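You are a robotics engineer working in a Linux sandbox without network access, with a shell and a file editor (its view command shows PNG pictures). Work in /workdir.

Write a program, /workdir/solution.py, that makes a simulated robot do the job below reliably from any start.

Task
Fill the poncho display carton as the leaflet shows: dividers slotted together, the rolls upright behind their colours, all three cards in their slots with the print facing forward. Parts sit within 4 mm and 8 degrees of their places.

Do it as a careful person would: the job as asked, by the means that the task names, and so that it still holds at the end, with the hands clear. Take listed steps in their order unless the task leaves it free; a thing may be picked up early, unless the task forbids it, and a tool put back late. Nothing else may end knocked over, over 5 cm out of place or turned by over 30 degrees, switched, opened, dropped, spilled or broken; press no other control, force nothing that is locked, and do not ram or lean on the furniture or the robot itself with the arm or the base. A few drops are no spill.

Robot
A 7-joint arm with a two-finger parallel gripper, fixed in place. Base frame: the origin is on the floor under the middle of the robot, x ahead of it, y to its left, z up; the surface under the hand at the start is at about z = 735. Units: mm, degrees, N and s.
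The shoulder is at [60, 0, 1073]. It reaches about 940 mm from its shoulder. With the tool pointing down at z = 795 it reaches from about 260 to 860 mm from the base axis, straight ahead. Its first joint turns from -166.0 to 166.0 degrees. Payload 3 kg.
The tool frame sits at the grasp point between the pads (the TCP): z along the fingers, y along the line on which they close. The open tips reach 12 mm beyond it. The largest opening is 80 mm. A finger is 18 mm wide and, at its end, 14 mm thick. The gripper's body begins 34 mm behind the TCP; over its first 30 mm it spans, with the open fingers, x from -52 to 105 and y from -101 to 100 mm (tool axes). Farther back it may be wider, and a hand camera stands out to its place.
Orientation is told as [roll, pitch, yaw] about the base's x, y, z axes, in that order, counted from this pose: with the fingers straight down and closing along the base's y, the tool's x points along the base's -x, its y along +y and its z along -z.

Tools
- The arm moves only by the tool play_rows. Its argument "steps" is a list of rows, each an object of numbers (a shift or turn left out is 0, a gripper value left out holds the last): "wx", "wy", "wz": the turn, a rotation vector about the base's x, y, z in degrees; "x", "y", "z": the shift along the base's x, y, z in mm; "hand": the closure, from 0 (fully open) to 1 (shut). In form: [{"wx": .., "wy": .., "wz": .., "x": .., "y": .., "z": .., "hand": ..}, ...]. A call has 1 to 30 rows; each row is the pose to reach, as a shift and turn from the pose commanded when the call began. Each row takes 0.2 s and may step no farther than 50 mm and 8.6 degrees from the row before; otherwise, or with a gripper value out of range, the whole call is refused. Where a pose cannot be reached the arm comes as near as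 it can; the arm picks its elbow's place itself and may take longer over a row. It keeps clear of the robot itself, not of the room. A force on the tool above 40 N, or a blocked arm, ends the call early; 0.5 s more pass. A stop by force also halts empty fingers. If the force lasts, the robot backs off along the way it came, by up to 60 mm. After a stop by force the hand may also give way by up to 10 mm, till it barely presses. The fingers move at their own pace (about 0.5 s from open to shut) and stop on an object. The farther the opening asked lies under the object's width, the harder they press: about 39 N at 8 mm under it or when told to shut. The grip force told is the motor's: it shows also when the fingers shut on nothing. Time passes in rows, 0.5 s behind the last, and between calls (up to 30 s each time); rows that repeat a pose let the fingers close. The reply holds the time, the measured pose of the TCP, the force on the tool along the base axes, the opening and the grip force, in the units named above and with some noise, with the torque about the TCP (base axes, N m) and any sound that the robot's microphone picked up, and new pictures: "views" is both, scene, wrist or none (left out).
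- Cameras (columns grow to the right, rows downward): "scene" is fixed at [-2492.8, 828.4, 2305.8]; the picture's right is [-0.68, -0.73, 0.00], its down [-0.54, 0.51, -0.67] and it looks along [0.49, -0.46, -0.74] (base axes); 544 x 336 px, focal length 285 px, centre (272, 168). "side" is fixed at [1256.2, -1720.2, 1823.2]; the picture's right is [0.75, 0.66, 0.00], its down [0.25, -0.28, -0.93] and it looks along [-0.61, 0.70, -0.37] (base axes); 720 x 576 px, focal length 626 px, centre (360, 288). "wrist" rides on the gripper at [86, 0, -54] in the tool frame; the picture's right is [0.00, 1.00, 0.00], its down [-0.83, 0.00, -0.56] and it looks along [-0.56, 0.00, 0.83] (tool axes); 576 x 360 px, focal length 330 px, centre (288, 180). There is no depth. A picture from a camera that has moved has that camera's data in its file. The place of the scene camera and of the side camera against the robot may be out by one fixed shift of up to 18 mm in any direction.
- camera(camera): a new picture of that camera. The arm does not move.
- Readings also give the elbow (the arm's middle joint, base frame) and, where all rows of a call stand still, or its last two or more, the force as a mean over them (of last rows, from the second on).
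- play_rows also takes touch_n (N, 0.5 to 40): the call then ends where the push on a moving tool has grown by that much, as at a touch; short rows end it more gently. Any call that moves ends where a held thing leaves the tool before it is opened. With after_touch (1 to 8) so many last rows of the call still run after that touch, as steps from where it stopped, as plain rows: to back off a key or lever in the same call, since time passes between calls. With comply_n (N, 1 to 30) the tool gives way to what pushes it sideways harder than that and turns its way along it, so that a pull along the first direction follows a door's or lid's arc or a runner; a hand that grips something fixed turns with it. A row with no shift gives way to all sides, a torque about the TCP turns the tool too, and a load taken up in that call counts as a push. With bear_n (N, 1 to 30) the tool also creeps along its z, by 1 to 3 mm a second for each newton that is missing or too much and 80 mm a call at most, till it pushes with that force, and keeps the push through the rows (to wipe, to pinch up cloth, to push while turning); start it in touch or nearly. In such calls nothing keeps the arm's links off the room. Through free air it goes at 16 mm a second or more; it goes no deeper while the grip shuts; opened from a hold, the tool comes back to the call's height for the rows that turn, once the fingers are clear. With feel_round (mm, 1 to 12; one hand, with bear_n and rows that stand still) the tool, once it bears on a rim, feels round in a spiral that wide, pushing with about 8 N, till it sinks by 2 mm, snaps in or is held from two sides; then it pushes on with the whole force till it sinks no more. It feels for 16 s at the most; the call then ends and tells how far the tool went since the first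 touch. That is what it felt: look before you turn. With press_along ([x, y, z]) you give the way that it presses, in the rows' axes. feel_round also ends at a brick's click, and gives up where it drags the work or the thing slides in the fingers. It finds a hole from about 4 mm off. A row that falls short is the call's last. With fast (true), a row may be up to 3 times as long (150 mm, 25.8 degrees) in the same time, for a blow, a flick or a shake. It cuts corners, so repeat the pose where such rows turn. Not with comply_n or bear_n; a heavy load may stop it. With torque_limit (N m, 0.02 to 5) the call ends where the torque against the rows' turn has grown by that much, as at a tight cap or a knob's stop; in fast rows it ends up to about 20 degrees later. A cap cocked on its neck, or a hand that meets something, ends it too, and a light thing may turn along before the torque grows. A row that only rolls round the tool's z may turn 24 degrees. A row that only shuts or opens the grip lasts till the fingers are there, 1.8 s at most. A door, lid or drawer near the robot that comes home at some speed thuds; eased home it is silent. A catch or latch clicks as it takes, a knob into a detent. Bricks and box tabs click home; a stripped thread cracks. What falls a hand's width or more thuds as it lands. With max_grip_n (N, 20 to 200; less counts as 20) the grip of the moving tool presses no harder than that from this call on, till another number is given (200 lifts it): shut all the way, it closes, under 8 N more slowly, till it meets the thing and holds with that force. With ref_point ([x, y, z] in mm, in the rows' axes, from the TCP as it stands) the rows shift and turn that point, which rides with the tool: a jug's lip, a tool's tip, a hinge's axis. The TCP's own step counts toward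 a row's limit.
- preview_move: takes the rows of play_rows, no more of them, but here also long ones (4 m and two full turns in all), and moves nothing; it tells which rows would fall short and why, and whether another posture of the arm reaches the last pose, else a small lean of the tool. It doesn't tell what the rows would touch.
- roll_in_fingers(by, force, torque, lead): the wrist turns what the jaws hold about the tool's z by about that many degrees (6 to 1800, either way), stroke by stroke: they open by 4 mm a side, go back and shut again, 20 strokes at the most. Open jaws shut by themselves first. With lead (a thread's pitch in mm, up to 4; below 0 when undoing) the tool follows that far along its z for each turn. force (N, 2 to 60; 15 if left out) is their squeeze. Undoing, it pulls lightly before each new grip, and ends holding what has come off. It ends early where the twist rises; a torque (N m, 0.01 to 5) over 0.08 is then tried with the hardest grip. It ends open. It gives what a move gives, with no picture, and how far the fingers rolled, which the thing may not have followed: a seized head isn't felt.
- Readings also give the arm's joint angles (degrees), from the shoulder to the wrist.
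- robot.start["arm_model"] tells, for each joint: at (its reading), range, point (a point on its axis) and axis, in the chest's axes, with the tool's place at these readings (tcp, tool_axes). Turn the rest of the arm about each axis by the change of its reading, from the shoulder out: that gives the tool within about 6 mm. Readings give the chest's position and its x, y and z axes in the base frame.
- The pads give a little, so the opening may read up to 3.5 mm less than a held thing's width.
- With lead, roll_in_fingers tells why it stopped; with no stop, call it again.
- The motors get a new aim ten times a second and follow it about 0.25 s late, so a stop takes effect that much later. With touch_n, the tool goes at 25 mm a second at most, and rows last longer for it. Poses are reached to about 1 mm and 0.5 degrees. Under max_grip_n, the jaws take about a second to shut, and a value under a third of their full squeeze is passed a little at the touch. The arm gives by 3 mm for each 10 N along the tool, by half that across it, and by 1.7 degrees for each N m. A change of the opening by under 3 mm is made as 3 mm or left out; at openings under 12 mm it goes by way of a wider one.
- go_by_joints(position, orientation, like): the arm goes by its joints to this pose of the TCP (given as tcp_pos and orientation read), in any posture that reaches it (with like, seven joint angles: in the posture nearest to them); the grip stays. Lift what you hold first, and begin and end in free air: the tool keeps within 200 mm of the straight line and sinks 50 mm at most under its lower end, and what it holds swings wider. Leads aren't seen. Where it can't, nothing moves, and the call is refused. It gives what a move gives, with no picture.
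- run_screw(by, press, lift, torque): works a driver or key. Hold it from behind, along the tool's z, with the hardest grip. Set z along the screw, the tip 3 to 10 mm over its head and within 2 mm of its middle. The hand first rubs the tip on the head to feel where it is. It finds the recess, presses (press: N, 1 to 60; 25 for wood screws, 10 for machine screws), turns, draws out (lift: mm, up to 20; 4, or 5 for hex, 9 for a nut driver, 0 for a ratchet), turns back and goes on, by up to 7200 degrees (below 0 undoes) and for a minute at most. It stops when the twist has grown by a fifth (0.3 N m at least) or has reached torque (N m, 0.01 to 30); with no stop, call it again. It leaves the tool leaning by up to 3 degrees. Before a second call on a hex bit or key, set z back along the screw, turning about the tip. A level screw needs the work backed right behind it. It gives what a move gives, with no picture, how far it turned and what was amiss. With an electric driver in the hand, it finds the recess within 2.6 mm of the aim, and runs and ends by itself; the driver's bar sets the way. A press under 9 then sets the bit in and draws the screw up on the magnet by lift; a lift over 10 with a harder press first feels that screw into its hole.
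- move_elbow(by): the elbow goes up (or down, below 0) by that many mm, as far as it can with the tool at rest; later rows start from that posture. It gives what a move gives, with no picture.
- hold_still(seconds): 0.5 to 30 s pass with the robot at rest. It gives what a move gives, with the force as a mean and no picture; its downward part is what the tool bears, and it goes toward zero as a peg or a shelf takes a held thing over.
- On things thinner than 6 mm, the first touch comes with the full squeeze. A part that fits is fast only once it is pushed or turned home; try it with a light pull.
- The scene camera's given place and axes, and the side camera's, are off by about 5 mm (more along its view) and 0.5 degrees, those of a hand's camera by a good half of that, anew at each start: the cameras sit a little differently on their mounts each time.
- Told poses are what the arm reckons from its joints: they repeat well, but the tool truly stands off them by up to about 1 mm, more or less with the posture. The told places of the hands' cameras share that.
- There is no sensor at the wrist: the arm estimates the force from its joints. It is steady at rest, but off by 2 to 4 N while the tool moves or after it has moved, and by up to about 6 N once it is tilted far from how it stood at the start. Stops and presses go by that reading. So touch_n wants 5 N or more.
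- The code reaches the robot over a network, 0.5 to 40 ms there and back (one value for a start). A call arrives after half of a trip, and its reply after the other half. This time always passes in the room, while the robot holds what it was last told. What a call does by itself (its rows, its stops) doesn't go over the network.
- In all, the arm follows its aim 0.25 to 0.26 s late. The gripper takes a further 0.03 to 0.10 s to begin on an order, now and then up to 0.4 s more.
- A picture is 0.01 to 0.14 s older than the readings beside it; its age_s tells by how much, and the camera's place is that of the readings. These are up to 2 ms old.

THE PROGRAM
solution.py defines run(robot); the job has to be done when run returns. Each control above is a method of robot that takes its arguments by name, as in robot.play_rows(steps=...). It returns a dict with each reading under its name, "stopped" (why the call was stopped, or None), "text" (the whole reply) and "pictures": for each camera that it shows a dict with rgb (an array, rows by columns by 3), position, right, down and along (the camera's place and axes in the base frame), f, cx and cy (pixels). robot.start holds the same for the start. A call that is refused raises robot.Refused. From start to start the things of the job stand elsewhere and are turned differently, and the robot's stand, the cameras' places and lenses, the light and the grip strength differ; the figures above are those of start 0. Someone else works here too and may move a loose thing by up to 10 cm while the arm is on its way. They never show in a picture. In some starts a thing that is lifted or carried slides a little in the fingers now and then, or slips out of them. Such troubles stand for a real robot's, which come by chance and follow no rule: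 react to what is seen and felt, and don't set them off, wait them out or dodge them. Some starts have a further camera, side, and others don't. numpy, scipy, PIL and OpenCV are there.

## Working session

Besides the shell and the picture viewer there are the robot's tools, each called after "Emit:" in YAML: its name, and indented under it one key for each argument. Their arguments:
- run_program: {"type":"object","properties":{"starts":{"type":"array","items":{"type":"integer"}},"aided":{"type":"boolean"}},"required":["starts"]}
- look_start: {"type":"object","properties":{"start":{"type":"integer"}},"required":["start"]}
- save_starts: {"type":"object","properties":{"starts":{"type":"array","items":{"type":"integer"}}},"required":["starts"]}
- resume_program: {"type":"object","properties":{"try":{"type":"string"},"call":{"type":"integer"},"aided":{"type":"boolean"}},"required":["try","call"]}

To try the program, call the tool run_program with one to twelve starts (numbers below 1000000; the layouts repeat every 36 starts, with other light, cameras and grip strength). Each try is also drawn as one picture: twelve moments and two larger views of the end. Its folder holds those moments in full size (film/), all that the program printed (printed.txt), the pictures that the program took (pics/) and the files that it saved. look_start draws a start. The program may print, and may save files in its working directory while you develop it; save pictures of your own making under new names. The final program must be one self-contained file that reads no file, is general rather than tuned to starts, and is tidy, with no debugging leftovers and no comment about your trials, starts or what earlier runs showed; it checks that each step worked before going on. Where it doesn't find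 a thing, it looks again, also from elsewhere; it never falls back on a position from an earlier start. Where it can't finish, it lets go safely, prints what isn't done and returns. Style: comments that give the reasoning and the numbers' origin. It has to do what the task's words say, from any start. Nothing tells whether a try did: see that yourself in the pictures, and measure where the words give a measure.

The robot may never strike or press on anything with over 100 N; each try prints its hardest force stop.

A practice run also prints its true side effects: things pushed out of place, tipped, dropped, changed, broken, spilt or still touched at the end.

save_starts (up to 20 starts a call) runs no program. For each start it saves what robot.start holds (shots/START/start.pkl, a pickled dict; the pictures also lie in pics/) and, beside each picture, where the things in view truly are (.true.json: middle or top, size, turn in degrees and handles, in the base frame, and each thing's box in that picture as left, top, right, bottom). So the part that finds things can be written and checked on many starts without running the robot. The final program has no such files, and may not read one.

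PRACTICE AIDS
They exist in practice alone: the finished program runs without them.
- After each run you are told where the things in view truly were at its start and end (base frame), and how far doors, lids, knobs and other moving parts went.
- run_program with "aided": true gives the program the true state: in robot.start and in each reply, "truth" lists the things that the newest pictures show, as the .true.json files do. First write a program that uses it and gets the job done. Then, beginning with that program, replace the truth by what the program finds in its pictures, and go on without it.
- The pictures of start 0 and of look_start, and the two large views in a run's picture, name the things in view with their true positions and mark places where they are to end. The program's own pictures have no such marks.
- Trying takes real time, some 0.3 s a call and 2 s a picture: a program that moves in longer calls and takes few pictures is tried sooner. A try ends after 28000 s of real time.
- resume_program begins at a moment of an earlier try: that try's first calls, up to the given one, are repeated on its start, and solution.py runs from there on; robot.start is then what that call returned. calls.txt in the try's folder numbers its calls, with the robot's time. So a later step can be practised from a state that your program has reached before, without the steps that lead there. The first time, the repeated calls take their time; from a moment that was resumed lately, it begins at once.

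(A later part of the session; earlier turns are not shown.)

```bash
cd /workdir; cat src/d_mend.py; cat src/z_dev.py
```

```text
    # ------------------------------------------------------------ after a mishap

    def views_round(self, place):
        """Pictures of a place on the mat's plan from all sides that the arm reaches."""
        self.arm.set_jaws(80)
        views, target = [], apply(self.mat, (*place, 20))
        for yaw, pitch in ((-80, 0), (0, 0), (0, 30), (90, 0), (180, 0)):
            tools = [self.at_travel_height(looking_at(target, heading(self.mat) + yaw + turn, 380, pitch))
                     for turn in (0, -20, 20, -40, 40)]
            tool = next(filter(reachable, tools), None)
            if tool is not None:
                self.go(tool)
                views.append(self.arm.look())
        return views

    def search(self, score, way, size, gaps, earlier=None):
        """The best guess at a thing that lies near a way (two points on the mat's plan), and its score."""
        def at_rest(guesses, gap):
            seen = inverse(self.mat) @ guesses
            u, v, z = (seen[:, :3, 3] - (seen[:, :3, 1:3] * np.sign(seen[:, 2:3, 1:3])) @ size / 2).T
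            borne = ((np.abs(seen[:, 2, 0]) > 0.9) | ((z < 16 + gap) & (u > TABLE_FRONT))
                     | ((np.abs(u) < 100) & (np.abs(v) < 125)))
            return score(guesses, gap) * (borne & (TABLE_FRONT < seen[:, 0, 3]) & (seen[:, 0, 3] < 150))

        places = np.linspace(*way, 250000) + self.rng.normal(0, 60, (250000, 2))
        guesses = self.mat @ scatter(self.rng, places, *size)
        if earlier is not None:
            guesses[::50] = vary(self.rng, np.tile(earlier, (5000, 1, 1)), np.linspace(0, 15, 5000))
        guess, clarity = climb(self.rng, at_rest, guesses, gaps)
        log('FOUND', *(inverse(self.mat) @ guess)[:3, [3, 1, 0]].T, clarity)
        return guess, clarity

    def on_plan(self, frame):
        return (inverse(self.mat) @ frame)[:2, 3]

    def find_fallen_sheet(self, sheet, expected):
        """The foot frame of a sheet, sought where it is expected, then all along its way to the carton."""
        tints = [self.tints[sheet.name]] + [self.tints['ONE SIZE card']] * ('card' in sheet.name)
        panels = np.array([apply(foot, np.array([(0, -1, 0), (0, 1, 0), (0, 1, 2), (0, -1, 2)]) * (0, length, height) / 2)
                           for foot, length, height in self.panels(sheet)])
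        ways = [(sheet.stand[:2, 3], (-40, 0)), ((-40, 0), (-40, 0)), ((-40, 350), (-40, -350))]
        views, guess, centre = [], None, (0, 0, sheet.height / 2)
        if expected is not None:
            guess = expected @ pose(*centre)
            ways.insert(0, (self.on_plan(guess),) * 2)
        for way in ways:
            place = np.mean(way, 0)
            for _ in range(2):
                views = views[-10:] + self.views_round(place)
                guess, clarity = self.search(sheet_score(views, sheet, tints, panels), way, (sheet.length, sheet.height),
                                             (10, 7, 5, 4, 3, 2.2, 1.6, 1.2), guess)
                place, looked_at = self.on_plan(guess), place
                if clarity > 0.6 and np.linalg.norm(place - looked_at) < 70:
                    break
            foreseen = expected is not None and np.linalg.norm(guess[:3, 3] - apply(expected, centre)) < 50
            if clarity > (0.48 if foreseen else 0.52 if 'card' in sheet.name else 0.56):
                foot = right_way_round(views, sheet, guess)
                ground = apply(self.mat, shift_grid(-BOARD_FRONT, BOARD_SIDE, 10).reshape(-1, 3))
                sunk = heights_over(sheet, foot, np.vstack([ground, self.clutter(sheet)])).max(initial=0.0)
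                return raised(foot, min(sunk, 2) * (abs(foot[2, 0]) > 0.8))
        raise Stuck(f'the {sheet.name} was not found')

    def untried(self, tool):
        return all(np.linalg.norm((tool - other)[:3, 3]) > 8 or tool[:3, 2] @ other[:3, 2] < 0.95 for other in self.tried)

    def rescue_grips(self, sheet, foot, clutter, least_bite):
        """The grips on a fallen sheet's rim with which it can go into its stand: cost, grip, way to stand."""
        face, stand = face_of(sheet), self.mat @ sheet.stand
        for (side, length), depth in product(sides_of(sheet), (12, 5, -2)):
            for along, angle, turn in product(np.linspace(8 - length / 2, length / 2 - 8, length // 16 + 1),
                                              range(-60, 61, 15), (90, -90)):
                grip = side @ pose(0, along, -depth, rx=angle) @ pose(rz=turn) @ DOWN
                if (foot @ grip)[2, 2] > 0.4 or bite(sheet, grip) < least_bite or room_for(grip, 20, face) < 5:
                    continue
                for regrips, standing in ways_to_stand(sheet):
                    tool = stand @ standing @ grip
                    if tool[2, 2] < -0.2 and self.room(tool, 14, clutter) > 3 and reachable(raised(tool, 45)):
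                        yield 40 * regrips + 20 * tool[2, 2] + abs(grip[1, 3]) / 10 + abs(angle) / 4 - 120 * bite(sheet, grip), grip, standing
                        break

    def plan_rescue(self, sheet, foot, least_bite):
        """The stages that pick a fallen sheet up, the grip, and how it goes into its stand."""
        face, clutter = face_of(sheet), self.clutter(sheet)
        options = [(cost + wedge + opening / 5, wedge, opening, grip, standing)
                   for cost, grip, standing in self.rescue_grips(sheet, foot, clutter, least_bite)
                   for wedge, opening in SCOOPS]
        for cost, wedge, opening, grip, standing in sorted(options, key=first):
            entry = next(scoop(foot, grip, face, wedge, opening))[0]
            if (self.untried(entry) and all(self.room(tool, opening, clutter) > 2 for tool in (entry, entry @ pose(z=-30)))
                    and room_for(entry, opening, apply(foot, face)) > 3):
                stages = list(scoop(foot, grip, face, wedge, opening))
                if all(self.room(tool, width, clutter) > 1 for tool, width, _ in stages) and reachable(raised(stages[-1][0], 40)):
                    log('RESCUE', cost, wedge, opening, grip[:3, 3], 100 * bite(sheet, grip), grip[:3, 2], standing[:3, 2], entry[:3, 2] @ self.mat[:3, :3])
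                    return stages, grip, standing
        return None

    def slides(self, sheet, foot, limit, distances):
        """The ways in which a fingertip can slide a lying sheet with its middle staying behind a limit.

        Gives what each gains, the fingertip's frames before and after, and the new foot frame.
        """
        face, clutter = apply(foot, face_of(sheet)), self.clutter(sheet)
        upstanding = clutter[clutter[:, 2] > self.mat[2, 3] + 2]
        spread = 0.4 * np.hypot(sheet.length, sheet.height)

        def clashes(frame):
            return np.sum(np.abs(heights_over(sheet, frame, upstanding) - 10) < 6)

        def worth(motion):
            u, v, _ = apply(inverse(self.mat) @ motion, face).T
            return u.mean(), u.mean() / 2 - u.min() - 0.1 * abs(v.mean() - LANE)

        for direction, part, distance in product(range(0, 360, 15), (0, -0.4, 0.4, -0.8, 0.8), distances):
            along = pose(*face.mean(0), rz=heading(self.mat) + direction)
            seen = apply(inverse(along), face)
            aside = np.abs(seen[:, 1] - part * np.abs(seen[:, 1]).max())
            if aside.min() > 3:
                continue
            x, y, z = min(seen[aside <= 3], key=first)
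            slant = x - seen[aside < 16, 0].min()
            turn = np.degrees(-y * distance / (spread ** 2 + x ** 2 + y ** 2))
            motion = along @ pose(x + distance, y, rz=turn) @ pose(-x, -y) @ inverse(along)
            u, gain = np.subtract(worth(motion), (0, worth(np.eye(4))[1]))
            if slant < 13 and gain > 2 and u - 0.15 * distance > limit and clashes(motion @ foot) <= clashes(foot):
                yield (gain * (1 - slant / 40), along @ pose(x - slant - 5, y, z),
                       along @ pose(x - slant / 2 + distance, y, z), motion @ foot)

    def plan_push(self, sheet, foot, limit, distances):
        """The tool's poses before and after a push toward the table's edge, and the sheet's foot frame after it."""
        clutter, face = self.clutter(sheet), apply(foot, face_of(sheet))
        options = [(gain * ease, start @ hand, end @ hand, after) for (gain, start, end, after), (ease, hand)
                   in product(self.slides(sheet, foot, limit, distances), pushing_hands())]
        for gain, start, end, after in sorted(options, key=first, reverse=True):
            path = start, end, between(start, end, 0.5)
            lowest = None
            for up in np.arange(0.0, -7.1, -0.5):
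                if not all(self.room(raised(tool, up), 0, clutter) > 0.3 for tool in path):
                    break
                lowest = up
            if (lowest is not None and room_for(raised(start, lowest), 0, face) > 3 and reachable(raised(start, 40))
                    and self.untried(raised(start, lowest))):
                log('PUSH', gain, lowest, *(inverse(self.mat) @ start)[:3, [3, 2, 1]].T, (end - start)[:3, 3] @ self.mat[:3, :3],
                    self.on_plan(after @ pose(z=sheet.height / 2)), after[:3, 1] @ self.mat[:3, :3])
                return raised(start, lowest), raised(end, lowest), after
        return None

    def push(self, sheet, foot, limit, distances):
        """Slide a lying sheet a short way; gives the foot frame where it is then expected, or None if it can't."""
        arm, plan = self.arm, self.plan_push(sheet, foot, limit, distances)
        if plan is None:
            return None
        start, end, after = plan
        self.tried.append(start)
        arm.set_jaws(0, 20)
        self.go(raised(start, 25))
        self.move(raised(start, 6), step=8, touch_n=10)
        touched = not arm.move(raised(start, -3), step=1.5, touch_n=6)
        up = max((arm.tool - start)[2, 3] + 1.0, -1.0) if touched else 0.0
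        log('PUSHING', touched, (arm.tool - start)[2, 3])
        self.move(raised(start, up))
        if not arm.move(raised(end, up), step=4, touch_n=7):
            arm.move(raised(arm.aim, 1.5), raised(end, up + 1.5), step=4, touch_n=6)
        log('PUSHED', (arm.tool - end)[:3, 3] @ self.mat[:3, :3])
        arm.look()  # dev
        self.move(pose(*(-4 * unit((end - start)[:3, 3]))) @ arm.aim, raised(arm.aim, 40), step=12)
        return after

    def pick_up(self, stages):
        arm = self.arm
        entry, opening, _ = stages[0]
        arm.set_jaws(opening)
        self.go(within_reach(raised(entry @ pose(z=-40), 30)))
        if arm.move(entry @ pose(z=-40), touch_n=10):
            arm.move(entry, step=4, touch_n=8)
        log('ENTRY', difference(entry, arm.tool)[0])
        arm.look()  # dev
        if (np.linalg.norm((arm.tool - entry)[:3, 3]) < 4
                and all(arm.move(tool, opening=width * (not pinch), max_grip_n=20, touch_n=20) for tool, width, pinch in stages[1:])
                and arm.grasp(THICKNESS, 40)):
            return True
        log('SCOOP MISSED')
        arm.look()  # dev
        self.tried.append(entry)
        arm.set_jaws(max(arm.opening + 6, 16))
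        self.move(arm.aim @ pose(z=-30), step=8)
        return False

    def feel_for_gap(self, across, tall):
        """Slide the held sheet over a rail until it sinks. A tall one would only lean, so it is lifted for each step."""
        arm = self.arm
        for _ in range(20):
            level = arm.tool[2, 3]
            if tall:
                self.move(raised(arm.aim, 4))
            arm.bear_down(0.6 * across)
            if arm.tool[2, 3] < level - 2.5:
                return True
        return False

    def put_in_stand(self, sheet, grip):
        """Set the held sheet on the near rail of its stand and let it find the gap from there."""
        arm, stand = self.arm, self.mat @ sheet.stand
        for beside in (-5, -8, -3):
            on_rail = stand @ pose(beside, z=RAIL) @ grip
            self.go(raised(on_rail, 35))
            arm.move(raised(on_rail, -RAIL), step=3, touch_n=10)
            log('levelled', (arm.tool - on_rail)[2, 3])
            found = self.feel_for_gap(stand[:3, 0], grip[2, 3] > 75)
            arm.bear_down((0, 0))
            log('STAND', beside + (arm.tool - on_rail)[:3, 3] @ stand[:3, 0], RAIL + (arm.tool - on_rail)[2, 3])
            if found or (arm.tool - on_rail)[2, 3] < 3 - RAIL:
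                break
        arm.set_jaws(14)
        self.move(arm.aim @ pose(z=-40), step=12)

    def rescue(self, sheet, foot, least_bite):
        """Bring a sheet toward its stand; gives the foot frame where it is then expected, or None if it can't."""
        plan = self.plan_rescue(sheet, foot, least_bite)
        if plan is None:
            return None
        stages, grip, standing = plan
        if not self.pick_up(stages):
            return foot
        face = apply(inverse(grip), face_of(sheet))
        hang = max(np.max(-face @ tool[2, :3]) for tool in (self.arm.aim, standing @ grip))
        self.travel = max(TRAVEL, 180 + hang)
        self.held = sheet, standing @ grip
        self.move(raised(self.arm.aim, 40), step=8)
        self.arm.look()  # dev
        self.put_in_stand(sheet, standing @ grip)
        return self.mat @ sheet.stand @ standing

    def restand(self, sheet):
        """Find a sheet that is not where it should be, and bring it back into its stand."""
        expected = None
        for _ in range(24):
            self.travel = TRAVEL + 30
            self.check_carton(0)
            with suppress(Trouble):
                self.find_mat(self.mat)
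            foot = self.find_fallen_sheet(sheet, expected)
            off = inverse(self.mat @ sheet.stand) @ foot
            log('OFF', off[:3, 3], off[0, 0], off[2, 2])
            if (np.all(np.abs(off[:3, 3]) < (5, 22, 4)) and off[2, 2] > 0.98
                    and (off[0, 0] > 0 or 'divider' in sheet.name)):
                return
            u, _, z = apply(inverse(self.mat) @ foot, (0, 0, sheet.height / 2))
            remedies = [partial(self.rescue, sheet, foot, 0.8),
                        partial(self.rescue, sheet, foot, 0.4),
                        partial(self.push, sheet, foot, max(u - 24, TABLE_FRONT + 10), (25, 12))]
            remedies.insert(1 if z < 16 else 2, partial(self.push, sheet, foot, FRONT_RAIL + 5 if z > 5 else BOARD_FRONT + 6,
                                                        (50, 25, 12)))
            for remedy in remedies:
                expected = remedy()
                if expected is not None:
                    break
            else:
                raise Stuck(f'the {sheet.name} lies where the fingers can neither get under it nor push it')
        raise Stuck(f'the {sheet.name} could not be brought back into its stand')

    def find_fallen_rolls(self):
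        """Look for the rolls that stand neither on the mat nor in their cells."""
        self.fallen, views = [], []
        for colour in HUES:
            wanted = sum(cell.colour == colour and cell.name not in self.done for cell in CELLS)
            for _ in range(wanted - sum(roll.colour == colour for roll in self.rolls)):
                views = views or self.views_round((-40, -280)) + self.views_round((-40, -40))
                guess = None
                for _ in range(2):
                    if guess is not None:
                        views += self.views_round(self.on_plan(guess))
                    guess, clarity = self.search(roll_score(views, self.tints[colour], self.roll_outlines()),
                                                 ((-40, -400), (-40, 120)), (ROLL_HEIGHT, 2 * ROLL_RADIUS),
                                                 (9, 7, 5, 4, 3, 2.2), guess)
                if clarity > 0.13:
                    self.fallen.append(guess @ pose(rx=-90) @ pose(z=-ROLL_HEIGHT / 2))

    def plan_raising(self, foot):
        """The tool's pose for taking a fallen roll, and the grip; None if it is hemmed in."""
        clutter = self.clutter(foot)
        for lean, height in product((0, 20, 35, 45, 55, 65, 75, 90), (ROLL_GRIP, 62, 45)):
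            options = []
            for way, turn in product((-1, 1), range(0, 360, 10)):
                grip = pose(z=height, ry=way * lean) @ DOWN
                tool = foot @ pose(rz=turn) @ grip
                if (abs(tool[2, 1]) < 0.3 and tool[2, 2] < -0.6 and reachable(raised(tool, 60))
                        and room_for(grip, 50, ROLL_OUTLINE) > 1):
                    room = self.room(tool, 62, clutter)
                    if room > 3:
                        options.append((min(room, 10) - 10 * abs(tool[2, 1]), tool, grip))
            if options:
                _, tool, grip = max(options, key=first)
                log('RAISE', lean, height, _, tool[:3, 2] @ self.mat[:3, :3])
                with suppress(Trouble):
                    self.free_spot(ROLL_OUTLINE[:24], grip, 60, foot)
                    return foot, tool, grip
        return None

    def tidy_rolls(self):
        """Take stock of the rolls and stand up those that have fallen, as far as there is room."""
        self.travel = TRAVEL + 30
        for _ in range(8):
            self.done += [name for name in self.filled_cells() if name not in self.done]
            self.survey_rolls()
            self.find_fallen_rolls()
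            plan = next(filter(None, map(self.plan_raising, self.fallen)), None)
            if plan is None:
                return
            foot, tool, grip = plan
            self.arm.set_jaws(62)
            self.go(raised(tool, 60))
            self.arm.look()  # dev
            self.arm.move(tool, step=6, touch_n=8)
            log('REACHED', difference(tool, self.arm.tool)[0])
            if self.arm.grasp(2 * ROLL_RADIUS, 25):
                self.fallen = [other for other in self.fallen if other is not foot]
                self.travel, self.held = TRAVEL + 30, (None, grip)
                self.move(raised(tool, 60), step=15)
                self.set_roll_down(grip)
            else:
                log('ROLL MISSED')
                self.let_go(62)

    # ------------------------------------------------------------ all of it

    def empty_hand(self):
        """Put back what is still held, or else set it down where it is, and draw the open hand away."""
        arm = self.arm
        with suppress(Trouble):
            if arm.held_width:
                sheet, grip = self.held
                self.put_in_stand(sheet, grip) if sheet else self.set_roll_down(grip)
        with suppress(Trouble):
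            if arm.held_width:
                arm.move(raised(arm.aim, -400), touch_n=8)
        arm.set_jaws(np.clip(arm.opening + 10, 22, 80))
        arm.move(within_reach(arm.aim @ pose(z=-40)), step=12, touch_n=15)
        self.travel = TRAVEL

    def recover(self, trouble):
        log('TROUBLE', trouble)
        self.mishaps += 1
        if isinstance(trouble, Stuck) or self.mishaps > 12:
            raise trouble
        self.empty_hand()

    def fit_sheets(self, sheets):
        for sheet in sheets:
            in_doubt = False
            while sheet.name not in self.done:
                try:
                    if in_doubt:
                        self.restand(sheet)
                    foot = self.see_sheet(sheet, self.mat @ sheet.stand, 25)
                    if foot is None:
                        raise Trouble(f'the {sheet.name} is not in its stand')
                    self.fit_sheet(sheet, foot)
                    self.done.append(sheet.name)
                except Trouble as trouble:
                    self.recover(trouble)
                    in_doubt = in_doubt or not isinstance(trouble, Lost)

    def fit_rolls(self):
        in_doubt = False
        while any(cell.name not in self.done for cell in CELLS):
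            try:
                if in_doubt:
                    self.tidy_rolls()
                    in_doubt = False
                    continue
                empty = [cell for cell in CELLS if cell.name not in self.done]
                cell = next((cell for cell in empty if any(roll.colour == cell.colour for roll in self.rolls)), empty[0])
                self.fit_roll(cell)
                self.done.append(cell.name)
            except Trouble as trouble:
                self.recover(trouble)
                in_doubt = True

    def do(self):
        self.calibrate()
        self.learn_tints(self.find_mat(self.carton))
        self.survey_rolls()
        self.fit_sheets(DIVIDERS)
        self.fit_rolls()
        self.fit_sheets(CARDS)
        filled = self.filled_cells()
        cards = [card.name for card in CARDS
                 if self.see_sheet(card._replace(tab=card.length), self.carton @ card.seat, 4) is not None]
        log('FINAL', len(filled), len(cards))
        self.look_at(self.carton, (0, 0, RIM), 0, 330)


def run(robot):
    Job(robot).do()


# ======== development wrapper ========
import pickle, sys, traceback
np.set_printoptions(precision=2, suppress=True, linewidth=200)
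_LOG, _PICS, _N = [], [], [0]
def _fmt(a): return f'{a:.2f}' if isinstance(a, (float, np.floating)) else str(a)
def log(*a): _LOG.append('## ' + ' '.join(map(_fmt, a)))
class _Spy:
    def __init__(s, robot): s._r = robot; s.start = robot.start; s.Refused = robot.Refused
    def __getattr__(s, name):
        f = getattr(s._r, name)
        def call(**kw):
            r = f(**kw); _N[0] += 1
            who = '/'.join(fr.name for fr in traceback.extract_stack()[:-1] if fr.name not in ('run', 'do', '<module>', 'move') and fr.filename == __file__)[-60:]
            job = _JOB[0]; p = np.array(r.get('tcp_pos', [0, 0, 0]))
            if job is not None and job.carton is not None: p = apply(inverse(job.carton), p)
            k = {a: b for a, b in kw.items() if a not in ('steps', 'position', 'orientation', 'like', 'views')}
            line = f"{_N[0]} t={r.get('time_s')} {who} {k or ''} p={p} F={r.get('contact_force')} w={r.get('gripper_width')} g={r.get('grip_force')} q3={r.get('joint angles', [0]*7)[2]}"
            if r.get('stopped'): line += ' STOP: ' + (r['stopped'][:17] + ' touch' if 'as much as was asked' in r['stopped'] else r['stopped'][:200])
            for l in r.get('text', '').split('\n'):
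                if 'sound' in l.lower() or 'heard' in l.lower(): line += ' | ' + l
            if r.get('pictures', {}).get('wrist') is not None:
                q = r['pictures']['wrist']; line += f' PIC {len(_PICS)}'
                _PICS.append(dict(q, rgb=np.asarray(q['rgb'], np.uint8), name=who.replace('/look', '').split('/')[-1], who=who, call=_N[0], tool=pose(*r['tcp_pos'], *r['orientation']) @ DOWN,
                                  width=r['gripper_width'], mount=job.arm.mount, bench=job.carton, truth=r.get('truth')))
            _LOG.append(line)
            return r
        return call
_JOB = [None]
_init = Job.__init__
def _init2(self, robot): _init(self, robot); _JOB[0] = self
Job.__init__ = _init2
_run = run
def run(robot):
    try: _run(_Spy(robot))
    except Exception: log(traceback.format_exc()); print(traceback.format_exc()[-120:])
    finally:
        open('log.txt', 'w').write('\n'.join(_LOG) + '\n')
        for p in _PICS: p['rgb'] = cv2.imencode('.png', p['rgb'])[1]
        pickle.dump(_PICS, open('pics.pkl', 'wb'))
```

```bash
cd /workdir; cat dev/x_drop.py dev/x_rec.py dev/x_a.py dev/x_res.py dev/ed.py dev/build.sh; cat dev/sum.py dev/rec.py dev/tr.py dev/m.py; ls runs | tail; ls runs/028* | head -30; df -h /workdir | tail -1
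```

```text
def drop(self, t, target_yaw):
    """Emulate a slip t seconds after the lift, on the real path."""
    arm = self.arm
    start = arm.aim
    high = self.at_travel_height(start)
    goal = looking_at(apply(self.carton, (0, 0, RIM)), heading(self.carton) + target_yaw, 300)
    if t < 2.3:
        a, b, f = start, raised(start, np.interp(t, (0.7, 1.3, 1.8), (-26, -24, 0))), 1.0
    elif t < 3.7:
        a, b, f = start, high, min(1.0, (t - 2.3) / 1.0)
    else:
        self.move(high); a, b, f = high, goal, (t - 3.7) / 1.8
    shift, turn = difference(a, b)
    n = int(max(np.linalg.norm(shift) / 40, np.linalg.norm(turn) / 7)) + 1
    rows = []
    for i in range(1, int(f * n) + 3):
        T = between(a, b, min(1, i / n))
        rows.append(dict(zip(('x', 'y', 'z', 'wx', 'wy', 'wz'), np.concatenate(difference(arm.aim, T)).tolist())))
        if i > f * n + 1: rows[-1]['hand'] = 1 - (arm.held_width + 10) / 80
    arm.held_width = None
    arm.note(arm.robot.play_rows(steps=rows)); arm.aim = T
    log('DROP', t, apply(inverse(self.mat), between(a, b, f)[:3, 3]))
    return between(a, b, f)[:3, 3]


_take_sheet, _take_roll, _recover = Job.take_sheet, Job.take_roll, Job.recover
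DROPS = {}


def take_sheet(self, sheet, foot):
    grip, side = _take_sheet(self, sheet, foot)
    if sheet.name in DROPS:
        log('DROPPING', sheet.name)
        drop(self, DROPS.pop(sheet.name), wrap(side + heading(sheet.seat), 45))
        raise Lost('forced drop')
    return grip, side


def take_roll(self, colour):
    grip, lean = _take_roll(self, colour)
    if DROPS.get(colour):
        log('DROPPING', colour)
        drop(self, DROPS[colour].pop(), 45)
        raise Lost('forced drop')
    return grip, lean


def recover(self, trouble):
    if 'forced' in str(trouble): self.mishaps = 8
    _recover(self, trouble)


Job.take_sheet, Job.take_roll, Job.recover = take_sheet, take_roll, recover


def begin(self):
    self.calibrate(); self.learn_tints(self.find_mat(self.carton)); self.survey_rolls()
    log('MAT', list(map(float, self.mat.ravel())))
    return np.random.default_rng(int(self.arm.robot.start['pictures']['wrist']['rgb'].sum()))


def do(self):
    rng = begin(self)
    for k in rng.choice(5, 3, replace=False): DROPS[DIVIDERS[k].name] = rng.uniform(2.6, 4.7)
    self.fit_sheets(DIVIDERS)
Job.do = do


CASES = {'023_start134': (1, 1), '023_start137': (0, 0), '023_start133': (2, 2), '023_start135': (1, 1), '023_start130': (2, 2), '023_start128': (2, 2), '023_start136': (0, 0)}


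def do(self):
    import pickle as pk, re
    t, p = self.arm.robot.start['time_s'], np.array(self.arm.robot.start['tcp_pos'])
    for run, (k, done) in CASES.items():
        P = pk.load(open(f'/workdir/runs/{run}/pics.pkl', 'rb'))
        hit = [q for q in P if np.linalg.norm(q['tool'][:3, 3] - p) < 0.5]
        if hit: break
    text = open(f'/workdir/runs/{run}/log.txt').read()
    self.mat = np.array(eval(re.search(r'## MAT (\[.*\])', text).group(1))).reshape(4, 4)
    log('MAT', list(map(float, self.mat.ravel())))
    self.arm.mount, self.carton = hit[0]['mount'], hit[0]['bench']
    q = dict(next(q for q in P if 'find_mat' in q['who'])); q['rgb'] = cv2.imdecode(q['rgb'], 1)
    self.learn_tints(View(q, q['tool'], q['mount'])); del P
    self.survey_rolls(); self.done = [s.name for s in DIVIDERS[:done]]
    self.restand(DIVIDERS[k])
Job.do = do
def sub(f, a, b, n=1):
    s=open(f).read(); assert s.count(a)>=1, (f,a); open(f,'w').write(s.replace(a,b,n))
def between(f, a, b, new):
    s=open(f).read(); i=s.index(a); j=s.index(b,i+1) if b else len(s); open(f,'w').write(s[:i]+new+s[j:])
A,B,B2,C,D='src/a_base.py','src/b_find.py','src/b2_fallen.py','src/c_job.py','src/d_mend.py'
#!/bin/bash
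cd /workdir; cat src/a_base.py src/b_find.py src/b2_fallen.py src/c_job.py src/d_mend.py $@ src/z_dev.py > solution.py; python3 -m py_compile solution.py
import sys,re,glob
# short summary of runs
for d in [x for a in sys.argv[1:] for x in sorted(glob.glob(f'/workdir/runs/{a}*'),key=lambda x:int(x.split('start')[1]))]:
    try: L=open(d+'/log.txt').read().split('\n')
    except Exception: print(d,'no log'); continue
    out=[]; last=''; lastw=None
    for l in L:
        if l.startswith('## '):
            w=l[3:].split()
            num=[float(x) for x in re.findall(r'-?\d+\.?\d*',l)]
            if w[0]=='cal':
                if num[0]<8 or num[1]>0.3: out.append(f'cal{w[1]}/{w[2]}')
            elif w[0]=='track':
                if num[0]<8 or max(map(abs,num[1:3]))>3: out.append(f'track({num[0]:.0f},{num[1]},{num[2]})')
            elif w[0]=='seated':
                nm=w[1][:3] if 'card' in w[1] else w[1][0]+w[1].split('_')[1][0]
                if 'card' in w[1] or abs(num[2])>1.5: out.append(f"{nm}:{num[2]:.0f}"+(f'@{num[0]}' if num[0] else '')+(f'({num[3]:.1f},{num[4]:.1f})' if 'False' in l else ''))
            elif w[0]=='placed':
                if abs(num[0])>2: out.append(f'{w[1]}:{num[0]:.0f}')
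            elif w[0]=='pressed': out.append(f'p{num[0]:.1f}')
            elif w[0]=='grip':
                if num[0] or num[3]: out.append(f'g{num[0]:.0f}/{num[1]:.0f}/{num[3]:.0f}/{num[4]:.0f}')
            elif w[0]=='roll':
                if num[0]: out.append(f'lean{num[0]:.0f}')
            elif w[0]=='sheet':
                if num[-1]<0.33 or abs(num[1])>1.5: out.append(f'sheet({w[1]},{num[0]},{num[1]},{num[-1]})')
            elif w[0]=='rolls':
                if num[0]+num[1]!=12: out.append(l[3:])
            elif w[0]=='rack':
                if num[-1]<0.33: out.append(l[3:])
            elif w[0]=='cells':
                if num[0]!=12: out.append(l[3:])
            elif w[0]=='spot': pass
            elif w[0]=='MISSED': out.append(f'X[{last}]')
            elif w[0]=='levelled': out.append(f'L{num[0]:.1f}')
            else: out.append(f'[{last}] '+l[3:90])
        elif re.match(r'\d+ t=',l):
            last=l.split()[0]
            g=float(re.search(r' g=(\S+)',l)[1]); wd=float(re.search(r' w=(\S+)',l)[1])
            if g<8 and (1<wd<5 or 40<wd<47) and 'set_jaws' not in l and 'take_sheet/go' not in l and lastg>8: out.append(f"[{last} soft z={re.search(r'p=.(.*?)]',l)[1].split()[2]}]")
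            lastg=g
            if 'STOP' in l and 'touch' not in l.split('STOP')[1]: out.append(f"[{last} {l.split()[2].split('/',1)[-1]} {re.search(r'p=.*?]',l)[0]} w={wd} {l.split('STOP: ')[1][:45]}]")
            elif '|' in l: out.append(f"[{last} {l.split('|',1)[1][:80]}]")
        elif l and not l.startswith(' '): out.append(l[:150])
    print(d.split('/')[-1],last,' '.join(out))
import sys,glob,re
# recovery story of runs
for d in [x for a in sys.argv[1:] for x in sorted(glob.glob(f'/workdir/runs/{a}*'),key=lambda x:int(x.split('start')[1]))]:
    try: L=open(d+'/log.txt').read().split('\n')
    except Exception: print(d,'no log'); continue
    out=[]; pic=''; call=''
    for l in L:
        if re.match(r'\d+ t=',l):
            call=l.split()[0]
            if 'PIC' in l: pic=l.split()[-1]
            if 'STOP' in l and 'touch' not in l.split('STOP')[1]: out.append(f"<{call} {l.split()[2].split('/')[-2:]} {l.split('STOP: ')[1][:50]}>")
            elif '|' in l and 'drop' not in l: out.append(f"<{call} {l.split('|',1)[1][:30]}>")
        elif l.startswith('## '):
            w=l[3:].split(); n=[float(x) for x in re.findall(r'-?\d+\.?\d*',l)]
            f=lambda a:','.join(f'{x:.0f}' for x in a); g=lambda a:','.join(f'{x:.1f}'.replace('0.','.').replace('-.0','0').replace('.0','0' if abs(x)<.5 else '') for x in a)
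            if w[0]=='DROPPING': out.append(f'\n  DROP {w[1][0]}{w[2][0] if len(w)>2 else ""}@{call}')
            elif w[0]=='FOUND': out.append(f'F{pic}({f(n[:3])}|{g(n[3:6])}|{g(n[6:9])}){n[9]:.2f}')
            elif w[0]=='PUSH': out.append(f'P@{call}({f(n[11:13])})')
            elif w[0]=='PUSHED':
                if max(map(abs,n[:2]))>2: out.append(f'short({f(n)})')
            elif w[0]=='RESCUE': out.append(f'R@{call}(w{n[1]:.0f} o{n[2]:.0f} g{f(n[4:6])} b{n[6]:.0f} z{g(n[-3:])})')
            elif w[0] in('ENTRY','REACHED'):
                if max(map(abs,n))>1.5: out.append(f'{w[0]}({f(n)})')
            elif w[0]=='STAND': out.append(f'S{n[0]:.0f}:{n[1]:.0f}')
            elif w[0]=='levelled': out.append(f'L{n[0]:.0f}')
            elif w[0]=='seated': out.append(f'={w[1][0]}{w[1].split("_")[1][0]}{n[2]:.0f}')
            elif w[0]=='RAISE': out.append(f'RAISE@{call}({f(n[:2])})')
            elif w[0]=='placed': out.append('.' if abs(n[0])<3 else f'.{n[0]:.0f}')
            elif w[0]=='TROUBLE':
                if 'forced' not in l and 'not in its stand' not in l: out.append(f'T@{call}[{l[11:70]}]')
            elif w[0] in('SCOOP','ROLL','MISSED','NOT','FINAL','REFUSED','CARTON','set','UNDONE'): out.append(l[3:40])
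        elif l and not l.startswith(' ') and 'Traceback' not in l: out.append('!!'+l[-90:])
    print(d.split('/')[-1],call,' '.join(out))
import sys,glob,pickle,re; sys.path.insert(0,'dev')
from lib import *
exec(open('src/a_base.py').read())
run=sys.argv[1]; P=pickle.load(open(f'runs/{run}/pics.pkl','rb')); M=mat_of(run)
if M is None: M=P[-1]['bench']
kind=sys.argv[2]
for i in map(int,sys.argv[3:]):
    print(i,P[i]['name'],'tcp',apply(inverse(M),P[i]['tool'][:3,3]).round(0),*[f"{o['name'][:7]}{apply(inverse(M),o['centre']).round(0).astype(int).tolist()}y{(o['yaw']+45+90)%180-90:.0f}t{o['tilt']}" for o in P[i]['truth'] if re.search(kind,o['name'])])
import sys; sys.path.insert(0,'dev')
from lib import *
# usage: m.py cols scale run:i,j,a-b [run:...]
ims=[];lab=[]
for a in sys.argv[3:]:
    run,idx=a.split(':'); P=load(run); I=[]
    for x in idx.split(','):
        I+=list(range(int(x.split('-')[0]),int(x.split('-')[1])+1)) if '-' in x[1:] else [int(x)]
    for i in I:
        if i<len(P): ims.append(P[i]['rgb']); lab.append(f"{run.split('start')[1]}/{i} {P[i]['name']}")
mont(ims,int(sys.argv[1]),'/tmp/m.png',float(sys.argv[2]),labels=lab)
026_start134
027_start137
028_start128
028_start130
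028_start131
028_start132
028_start133
028_start134
028_start135
028_start136
runs/028_start128:
calls.txt
film
film.png
log.txt
pics
pics.pkl
printed.txt
solution.py

runs/028_start130:
calls.txt
film
film.png
log.txt
pics
pics.pkl
printed.txt
solution.py

runs/028_start131:
calls.txt
film
film.png
log.txt
pics
pics.pkl
printed.txt
solution.py

/dev/vda        252G  4.8G   77G   6% /
```

```bash
cd /workdir; python3 dev/rec.py 028 | sed 's/|[-.,0-9]*)/)/g' | cut -c1-1500
```

```text
028_start128 797 
  DROP bl@38 =bl-0 
  DROP fl@78 F31(-47,55,74|0,-.9,-.4)0.76 F36(-47,54,74|0,-.9,-.4)0.81 R@114(w0 o16 g-8,44 b100 z0,.4,-.9) L0 S-2:-0 F45(-112,272,28|0,1,0)0.76 =fl-0 =ls38 MISSED L17 =ls20 MISSED L-1 =ls20 MISSED L-1 =ls21 MISSED L1 =ls20 MISSED L-0 =ls20 MISSED L-1 =ls20 MISSED L0 =ls21 MISSED <314 ['go', 'swing'] the held thing left the tool; the commanded pose i> T@314[it slipped out of the fingers] F85(-169,-37,1|0,-1,0)0.69 F90(-170,-37,1|0,-1,0)0.73 P@348(43,43) short(-12,-12,2) F98(-167,-33,1|0,-1,0)0.68 P@375(43,43) short(-19,-19,2) F106(-166,-25,1|0,1,0)0.67 P@402(-15,55) F114(-173,2,1|0,-1,0)0.71 P@429(51,30) short(-9,-5,2) F122(-168,7,1|.1,1,0)0.69 P@456(-15,55) F130(-159,50,0|-.2,-1,0)0.72 P@482(-30,52) F138(-147,84,0|.3,1,0)0.78 P@508(-48,28) F146(-164,101,1|-.6,-.8,0)0.73 P@534(-27,15) F154(-176,110,1|-.7,-.7,0)0.75 R@560(w30 o26 g-69,44 b93 z.8,-.2,-.5) L-3 S-1:-0 F163(-69,277,28|0,-1,0)0.70 =ls46 MISSED L8 =ls28 MISSED L9 =ls18 MISSED L-1 =ls20 MISSED L-2 =ls20 MISSED L2 =ls19 MISSED L-2 =ls20 MISSED L2 =ls20 MISSED L0 =ls19 MISSED L-1 =ls19 MISSED L0 =ls19 MISSED L-1 =ls46 MISSED L-4 T@797[the left short divider does not go into its slot] !!<run_path>.Trouble: the left short divider does not go into its slot
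028_start130 1998 =bl-0 =fl10 
  DROP ls@90 F32(-98,286,13|0,-1,0)0.79 F37(-98,287,12|0,-1,0)0.83 P@125(-55,-0) F45(-137,276,12|-.4,.9,0)0.72 P@151(-39,-39) F53(-147,258,13|-.8,.7,0)0.64 P@177(-15,-56) F61(-146,232,13|1,-.2,0)0.63 R@203(w55 o36 g-72,21 b82 z.6,-.1,-.8) SCOOP MISSED F70(-135,231,13|1,-.2,0)0.68 P@235(-14,-54) F78(-150,185,7|-1,.3,0)0.75 P@261(-9,-16) F86(-151,183,0|-1,.2,0)0.73 P@287(-32,-9) F94(-175,184,0|1,-.2,0)0.82 R@313(w0 o16 g-65,35 b100 z1,.1,0) REFUSED <330 ['go', 'swing'] the held thing left the tool; the commanded pose i> T@330[it slipped out of the fingers] F103(-5,-26,46|-.1,-1,.3)0.47 F108(28,23,33|0,1,0)0.48 F113(-23,22,33|0,-1,0)0.47 F118(27,10,34|0,-1,0)0.48 F123(-215,337,93|-.5,.8,-.2)0.53 F128(-40,248,47|.8,0,.6)0.59 R@398(w55 o56 g-69,44 b93 z.4,-.6,-.7) SCOOP MISSED F137(-39,238,47|.8,-.1,.6)0.55 F142(-39,238,47|.8,-.1,.6)0.58 R@440(w55 o56 g69,44 b93 z.3,-.6,-.8) SCOOP MISSED F151(-37,227,48|.8,-.2,.6)0.65 R@472(w45 o54 g54,44 b100 z0,-.5,-.9) L6 S1:6 F160(-68,278,28|0,-1,0)0.67 =ls0 
  DROP ms@561 =ms-0 
  DROP rs@601 F183(-24,273,13|0,1,0)0.81 F188(-24,274,13|0,-1,0)0.86 P@636(-55,-0) F196(-61,262,12|-.4,.9,0)0.70 P@662(-54,-15) F204(-94,239,12|-.8,.6,0)0.67 P@688(-49,-29) F212(-136,220,13|-.5,.9,0)0.72 P@714(-39,-39) F220(-139,205,11|-.9,.5,.1)0.75 R@740(w30 o26 g72,21 b82 z.8,-.3,-.6) L2 S2:2 F229(19,274,76|0,0,1)0.67 R@805(w0 o16 g-65,21 b100 z0,0,-1) L-1 S3:-1 F238(20,273,77|0,0,1)0.61 R@870(w0 o16 g65,35 b100 z0,0,-1) L0 S1:0 F247(23,275,77|0,0,1)0.60 R@931(w0 o16 g-65,21 b100 z0,0,-1) L-0 S3:-1 F256(19,274,76|0,0,-1)0.64 R@1000(w0 o16 g-65,21 b100 z0,0,-1) L0 S0:0 F265(18,273,77|0,0,-1)0.63 R@1057(w0 o16 g-65,21 b100 z0,0,-1) L-0 S2:-1 F274(19,274,76|0,0,-1)0.66 R@1120(w0 o16 g65,35 b100 z0,0,-1) L-1 S2:-1 F283(19,274,76|0,0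,1)0.65 R@1183(w0 o16 g65,35 b100 z0,0,-1) L0 S2:-2 F292(20,276,77|-.1,0,-1)0.60 F297(23,275,77|-.1,0,-1)0.64 R@1258(w0 o16 g65,35 b100 z-.1,0,-1) L-0 S2:0 F306(20,275,76|-.1,0,-1)0.60 R@1323(w0 o16 g65,35 b100 z-.1,0,-1) L-0 S1:-0 F315(18,276,78|0,0,1)0.59 F320(21,275,74|0,0,1)0.67 R@1394(w0 o16 g65,35 b100 z0,0,-1) L-3 S2:-3 F329(20,275,76|0,0,1)0.62 R@1459(w0 o16 g65,35 b100 z0,0,-1) L-2 S3:-2 F338(19,275,76|0,0,1)0.67 R@1526(w0 o16 g-65,21 b100 z0,0,-1) L-1 S2:-1 F347(20,275,73|-.1,0,-1)0.61 R@1591(w0 o16 g-65,21 b100 z-.1,0,-1) L-4 S2:-4 F356(20,275,77|0,0,-1)0.64 R@1654(w0 o16 g65,35 b100 z0,0,-1) L0 S4:0 F365(19,273,76|0,0,1)0.63 R@1725(w0 o16 g65,35 b100 z0,0,-1) L-0 S2:-0 F374(18,275,72|0,0,1)0.60 R@1790(w0 o16 g-65,21 b100 z0,0,-1) L-5 S2:
028_start131 708 =bl-0 
  DROP fl@61 F28(-92,276,26|0,-1,0)0.73 F33(-92,275,26|0,1,0)0.78 R@96(w45 o42 g-87,44 b100 z-.1,-.3,-.9) L4 S1:10 F42(-112,262,27|0,1,0)0.76 =fl-1 
  DROP ls@186 F58(-73,166,26|-.5,-.9,0)0.60 R@212(w15 o16 g-8,44 b100 z0,0,-1) L-1 S1:-1 F67(-69,273,28|0,1,0)0.63 =ls-0 
  DROP ms@300 F83(-69,228,12|.2,1,0)0.75 F88(-69,228,12|-.2,-1,0)0.78 P@336(-57,-0) F96(-81,237,12|-.7,-.7,0)0.70 P@362(-39,-39) F104(-80,237,12|.7,.7,0)0.70 P@388(-39,-39) T@392[the arm was stopped in row 3: the force on the tool changed] F111(-81,237,12|-.7,-.7,0)0.73 F116(-82,237,12|.7,.7,0)0.75 P@421(-48,-28) F124(-82,236,12|-.7,-.7,0)0.72 P@447(-57,15) <454 ['restand', 'push'] stopped in row 15: the force on the tool passed it> F132(-121,245,12|-.6,-.8,0)0.64 P@474(-28,-49) F140(-147,203,11|.6,.8,.1)0.65 P@500(-0,-35) F148(-156,184,9|.7,.7,.1)0.65 P@526(8,-15) F156(-157,179,9|.8,.6,.1)0.67 R@552(w55 o36 g-69,58 b48 z.5,-.2,-.9) SCOOP MISSED F165(-155,177,8|-.7,-.7,-.1)0.68 P@584(-9,15) F173(-161,177,7|-.8,-.6,-.1)0.68 R@610(w55 o56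 g-65,48 b94 z.6,0,-.8) L2 S0:6 F182(-26,275,28|0,1,0)0.68 =ms-0 =rs0
028_start132 1888 
  DROP bl@51 F31(-188,276,1|0,-1,0)0.61 F36(-188,276,1|0,-1,0)0.67 P@86(-30,0) F44(-190,275,-2|0,-1,0)0.64 P@112(-30,0) F52(-196,276,-2|0,1,0)0.52 F57(-195,276,-3|0,-1,0)0.55 P@148(-30,0) F65(-208,277,-6|-.1,-1,0)0.63 R@174(w30 o26 g-71,51 b82 z1,-.1,-.2) REFUSED L1 S1:5 F74(-155,276,28|0,1,0)0.66 =bl-0 =fl-0 
  DROP ls@286 =ls-0 =ms-0 
  DROP rs@351 F107(-27,275,13|0,-1,0)0.83 F112(-27,275,12|0,-1,0)0.89 P@386(-55,0) F120(-68,266,12|.4,-.9,0)0.66 P@412(-55,-15) F128(-96,243,12|-.8,.7,0)0.65 P@438(-49,-29) F136(-138,220,12|-.5,.9,0)0.70 P@464(-39,-39) F144(-139,206,11|-.9,.5,.1)0.72 R@490(w30 o26 g-72,21 b82 z.8,-.3,-.6) L1 S1:2 F153(20,275,76|0,0,1)0.61 R@551(w0 o16 g65,35 b100 z0,0,-1) L-1 S-1:1 F162(19,274,77|0,0,-1)0.60 R@608(w0 o16 g65,35 b100 z0,0,-1) L0 S-1:4 F171(16,272,71|0,0,1)0.58 F176(18,272,77|0,0,1)0.65 R@673(w0 o16 g65,35 b100 z0,0,-1) L0 S-1:3 F185(18,270,77|0,0,1)0.63 R@726(w0 o16 g65,35 b100 z0,0,-1) L0 S-0:3 F194(18,272,77|0,0,1)0.62 R@783(w0 o16 g-65,21 b100 z0,0,-1) L0 S6:12 L0 S-0:1 F203(15,273,77|-.1,0,1)0.62 R@895(w0 o16 g-65,21 b100 z.1,0,-1) L-0 S-1:2 F212(18,274,76|0,0,1)0.63 R@948(w0 o16 g65,35 b100 z0,0,-1) L-1 S-0:4 F221(18,268,77|0,0,1)0.62 R@1005(w0 o16 g65,35 b100 z0,0,-1) L-0 S-0:2 F230(18,274,77|0,0,1)0.64 R@1062(w0 o16 g65,35 b100 z0,0,-1) L0 S-0:4 F239(18,273,77|0,0,1)0.64 R@1119(w0 o16 g65,35 b100 z0,0,-1) L-0 S-1:3 F248(18,273,77|0,0,1)0.62 R@1172(w0 o16 g65,35 b100 z0,0,-1) L-0 S6:11 L-1 S-1:3 F257(19,273,77|0,0,-1)0.61 R@1280(w0 o16 g-65,21 b100 z0,0,-1) L-0 S7:10 L-2 S0:0 F266(19,271,77|0,0,1)0.63 R@1394(w0 o16 g65,35 b100 z0,0,-1) L0 S0:2 F275(18,268,77|0,0,1)0.64 R@1451(w0 o16 g-65,21 b100 z0,0,-1) L-1 S0:-0 F284(18,274,77|0,0,1)0.63 R@1512(w0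 o16 g-65,21 b100 z0,0,-1) L-2 S6:9 L-3 S-1:-0 F293(23,270,76|0,0,1)0.62 R@1622(w0 o16 g65,35 b100 z0,0,-1) L-1 S1:-0 F302(1
028_start133 1645 =bl-0 =fl-0 
  DROP ls@84 =ls8 
  DROP ms@130 F39(-48,66,65|-.8,-.5,0)0.67 F44(-48,66,64|.8,.5,0)0.72 R@166(w15 o80 g-65,21 b100 z.7,.7,-.3) REFUSED L0 S-2:5 F53(-88,388,69|-.1,-.4,.9)0.50 F58(-32,273,77|-.1,0,1)0.53 R@226(w0 o16 g65,35 b100 z.1,0,-1) L0 S0:-0 F67(-28,274,75|.1,0,1)0.53 F72(-28,275,75|.1,0,1)0.56 R@295(w30 o26 g-8,44 b100 z.5,-.9,0) SCOOP MISSED F83(-71,434,70|.1,.2,1)0.52 F88(-31,274,73|-.1,0,1)0.55 R@342(w0 o16 g-65,21 b100 z.1,0,-1) L-4 S-1:-4 F97(-24,275,73|0,0,1)0.59 F102(-24,275,73|0,0,1)0.62 R@409(w30 o26 g38,44 b100 z.5,-.9,0) SCOOP MISSED CARTON MOVED F114(-79,434,70|.1,.2,1)0.53 F119(-31,275,76|.1,0,-1)0.55 R@459(w0 o16 g-65,21 b100 z.1,0,-1) L-2 S-1:-1 F128(-28,274,76|-.1,0,-1)0.51 F133(-28,274,75|.1,0,1)0.53 R@524(w15 o50 g-23,44 b100 z.2,-.9,-.3) SCOOP MISSED CARTON MOVED F145(-73,435,70|.1,.2,1)0.52 F150(-31,274,71|-.1,0,1)0.59 R@574(w0 o16 g-65,21 b100 z.1,0,-1) L-6 S-0:-6 F159(-65,390,70|-.1,-.4,.9)0.53 F164(-28,274,76|0,0,1)0.58 R@639(w0 o16 g65,35 b100 z0,0,-1) L-1 S0:-1 F173(-22,274,76|.1,0,1)0.59 F178(-22,274,77|.1,0,1)0.61 R@708(w0 o16 g-54,44 b100 z0,1,0) REFUSED T@725[the arm was short of its aim] REFUSED F187(-61,281,11|.8,-.6,0)0.59 F192(-60,282,12|-.8,.6,0)0.63 P@756(-49,-29) F200(-95,262,11|.8,-.6,0)0.57 F205(-94,261,11|-.8,.7,0)0.60 P@792(-49,-29) F213(-133,239,11|.5,-.9,0)0.71 P@818(-39,-39) F221(-141,225,11|.9,-.5,0)0.72 P@844(-15,-26) F229(-154,203,10|.9,-.5,0)0.74 R@870(w30 o80 g-69,5 b81 z.3,-.6,-.7) SCOOP MISSED F238(-161,196,7|-.9,.4,0)0.77 R@901(w55 o56 g
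028_start134 789 =bl0 
  DROP fl@61 F28(-18,53,44|0,.9,.4)0.65 F33(-18,54,45|0,.9,.4)0.74 R@97(w45 o54 g-98,21 b100 z-.4,-.3,-.9) REFUSED L-4 S1:-1 F42(-113,276,27|0,1,0)0.72 =fl-0 
  DROP ls@185 F58(-50,274,26|0,-1,0)0.54 F63(-50,274,27|0,1,0)0.59 R@220(w55 o36 g-79,48 b48 z.2,-.4,-.9) L1 S1:6 F72(-70,263,27|0,-1,0)0.61 =ls-0 F87(-23,265,12|-.1,1,0)0.69 F92(-22,265,12|-.1,1,0)0.72 P@331(-28,-49) F100(-35,226,13|.4,-.9,0)0.73 P@357(-54,-15) F108(-61,204,13|.9,-.5,-.1)0.74 P@383(-51,-30) F116(-62,202,12|-.9,.4,.1)0.74 P@409(-52,-30) F124(-88,181,8|.8,-.6,-.1)0.75 P@436(-50,-29) F132(-97,173,7|.9,-.4,-.1)0.77 P@462(-52,-30) F140(-107,166,0|-.9,.3,0)0.71 P@488(-41,-41) short(39,39,2) F148(-107,165,0|.9,-.3,0)0.70 P@515(-19,-11) F156(-113,161,-0|1,-.3,0)0.63 P@542(-52,-30) short(21,12,1) F164(-127,155,0|-1,.2,0)0.71 P@569(-53,-31) F172(-128,154,0|1,-.2,0)0.70 P@596(-32,0) F180(-132,153,0|1,-.2,0)0.70 P@622(-31,0) F188(-157,153,1|1,-.1,0)0.71 P@648(-15,55) F196(-152,171,0|.8,-.6,0)0.74 P@674(-29,-17) F204(-168,157,1|-.7,.8,0)0.68 R@700(w55 o56 g-65,8 b93 z.5,-.2,-.8) SCOOP MISSED F213(-182,173,0|-.3,.9,0)0.66 P@730(58,-15) <737 ['restand', 'push'] stopped in row 15: the force on the tool passed it> F221(-182,180,0|.7,-.7,0)0.74 R@757(w0 o16 g65,8 b93 z1,-.3,0) REFUSED T@759[the arm was short of its aim] F228(-182,179,1|.7,-.7,0)0.79 F233(-182,179,1|.7,-.7,0)0.80 R@787(w0 o16 g-65,8 b93 z1,-.3,0) REFUSED T@789[the arm was short of its aim] !!<run_path>.Trouble: the arm was short of its aim
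028_start135 296 
  DROP bl@34 F22(-221,357,59|.1,1,-.2)0.52 F27(-159,402,109|-.1,-.1,1)0.50 F32(-153,401,108|-.1,-.1,1)0.52 F37(-135,415,109|0,0,1)0.54 F42(-138,414,108|0,0,1)0.59 F47(-140,417,109|0,0,1)0.57 R@110(w0 o16 g-8,44 b100 z1,0,0) SCOOP MISSED F56(-127,422,101|.1,0,-1)0.52 F61(-120,419,107|-.1,0,1)0.62 R@152(w15 o26 g-87,44 b100 z-.8,.3,-.6) SCOOP MISSED F70(-125,417,88|.1,0,-1)0.53 F75(-14,467,98|0,.5,.9)0.56 R@194(w0 o16 g-8,44 b100 z1,0,0) REFUSED SCOOP MISSED F84(-211,512,102|.9,.1,.3)0.54 F89(-25,430,20|-1,0,0)0.48 F94(-35,431,22|-1,0,0)0.42 F99(-214,472,62|-.1,1,-.3)0.43 F104(-213,516,60|0,.9,-.4)0.54 F109(-207,517,65|.1,.7,-.7)0.46 F114(-174,284,87|-.6,.5,-.6)0.53 F119(-216,499,22|-.1,-1,.2)0.42 T@296[the back long divider was not found] !!<run_path>.Stuck: the back long divider was not found
028_start136 1070 
  DROP bl@34 F22(-187,277,1|0,-1,0)0.62 F27(-186,277,1|0,-1,0)0.68 P@69(-30,-0) F35(-195,276,-2|0,1,0)0.58 F40(-195,277,-2|0,-1,0)0.59 P@105(-30,0) short(20,0,2) F48(-200,276,-3|-.1,1,0)0.64 R@132(w45 o30 g-102,58 b41 z.9,.1,-.5) ENTRY(-3,-3,2) SCOOP MISSED F57(-200,276,-3|-.1,1,0)0.63 R@158(w45 o30 g87,58 b50 z.8,-.1,-.5) ENTRY(-5,-3,3) SCOOP MISSED F66(-201,276,-3|-.1,1,0)0.64 R@184(w45 o54 g-87,58 b50 z.8,-.1,-.5) ENTRY(-6,-4,4) SCOOP MISSED F75(-201,276,-3|-.1,1,0)0.63 R@210(w45 o30 g71,58 b45 z.8,.1,-.5) ENTRY(-4,-4,2) SCOOP MISSED F84(-201,277,-3|.1,-1,0)0.63 R@236(w45 o54 g-102,58 b48 z.8,-.1,-.5) ENTRY(-5,-3,3) SCOOP MISSED F93(-201,275,-3|.1,-1,0)0.63 R@262(w55 o36 g-55,58 b50 z.8,-.1,-.7) ENTRY(-5,-3,3) SCOOP MISSED F102(-201,275,-3|.1,-1,0)0.62 R@288(w45 o54 g-71,58 b45 z.8,.1,-.5) ENTRY(-4,-5,3) SCOOP MISSED F113(-200,276,-2|.1,-1,0)0.62 R@318(w45 o30 g-102,58 b47 z.8,-.3,-.6) ENTRY(-6,-3,3) SCOOP MISSED F122(-201,275,-3|-.1,1,0)0.64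 R@344(w55 o36 g87,58 b50 z.7,.2,-.7) ENTRY(-3,-4,3) SCOOP MISSED F133(-200,276,-3|.1,-1,0)0.62 R@374(w55 o56 g87,58 b50 z.7,.2,-.7) ENTRY(-3,-4,4) SCOOP MISSED F142(-201,277,-3|-.1,1,0)0.63 R@400(w55 o56 g-55,58 b45 z.8,0,-.7) ENTRY(-4,-4,4) SCOOP MISSED F151(-200,276,-3|.1,-1,0)0.64 R@426(w45 o54 g102,58 b43 z.8,.2,-.5) REFUSED ENTRY(-3,-5,3) SCOOP MISSED F160(-201,275,-3|-.1,1,0)0.63 R@452(w55 o36 g71,58 b48 z.7,-.2,-.7) ENTRY(-6,-3,5) SCOOP MISSED F169(-201,276,-3|-.1,1,0)0.63 P@478(-26,-15) F177(-205,274,-4|.2,-1,0)0.67 R@504(w15 
  DROP ls@654 F221(-76,175,28|-.5,-.8,0)0.60 R@680(w0 o16 g-8,44 b100 z0,0,-1) L0 S0:6 F230(-69,274,28|0,-1,0)0.67 =ls-0 =ms-0 
  DROP rs@790 F251(-64,168,8|.8,.6,.1)0.83 P@816(-48,-28) F259(-64,167,7|-.8,-.6,-.1)0.80 P@842(-53,-14) F267(-90,149,-0|.8,.6,0)0.83 P@869(-53,-14) F275(-117,145,1|-.9,-.5,0)0.76 P@896(-54,-15) short(15,4,1) F283(-144,136,0|-.9,-.5,0)0.76 P@923(-40,40) F291(-162,150,0|-.9,-.4,0)0.76 R@950(w55 o56 g-65,48 b94 z.5,-.2,-.8) SCOOP MISSED F300(-147,148,1|-.9,-.5,0)0.76 P@982(-26,-15) F308(-169,141,0|-.9,-.4,0)0.78 R@1008(w0 o16 g69,51 b81 z.9,-.3,0) REFUSED T@1010[the arm was short of its aim] F315(-170,141,1|-.9,-.4,0)0.78 F320(-170,142,0|-.9,-.4,0)0.82 R@1038(w0 o16 g69,51 b81 z.9,-.3,0) REFUSED T@1040[the arm was short of its aim] F327(-170,140,0|-.9,-.4,0)0.78 F332(-170,141,0|.9,.4,0)0.82 R@1068(w0 o16 g69,51 b81 z.9,-.3,0) REFUSED T@1070[the arm was short of its aim] !!<run_path>.Trouble: the arm was short of its aim
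```

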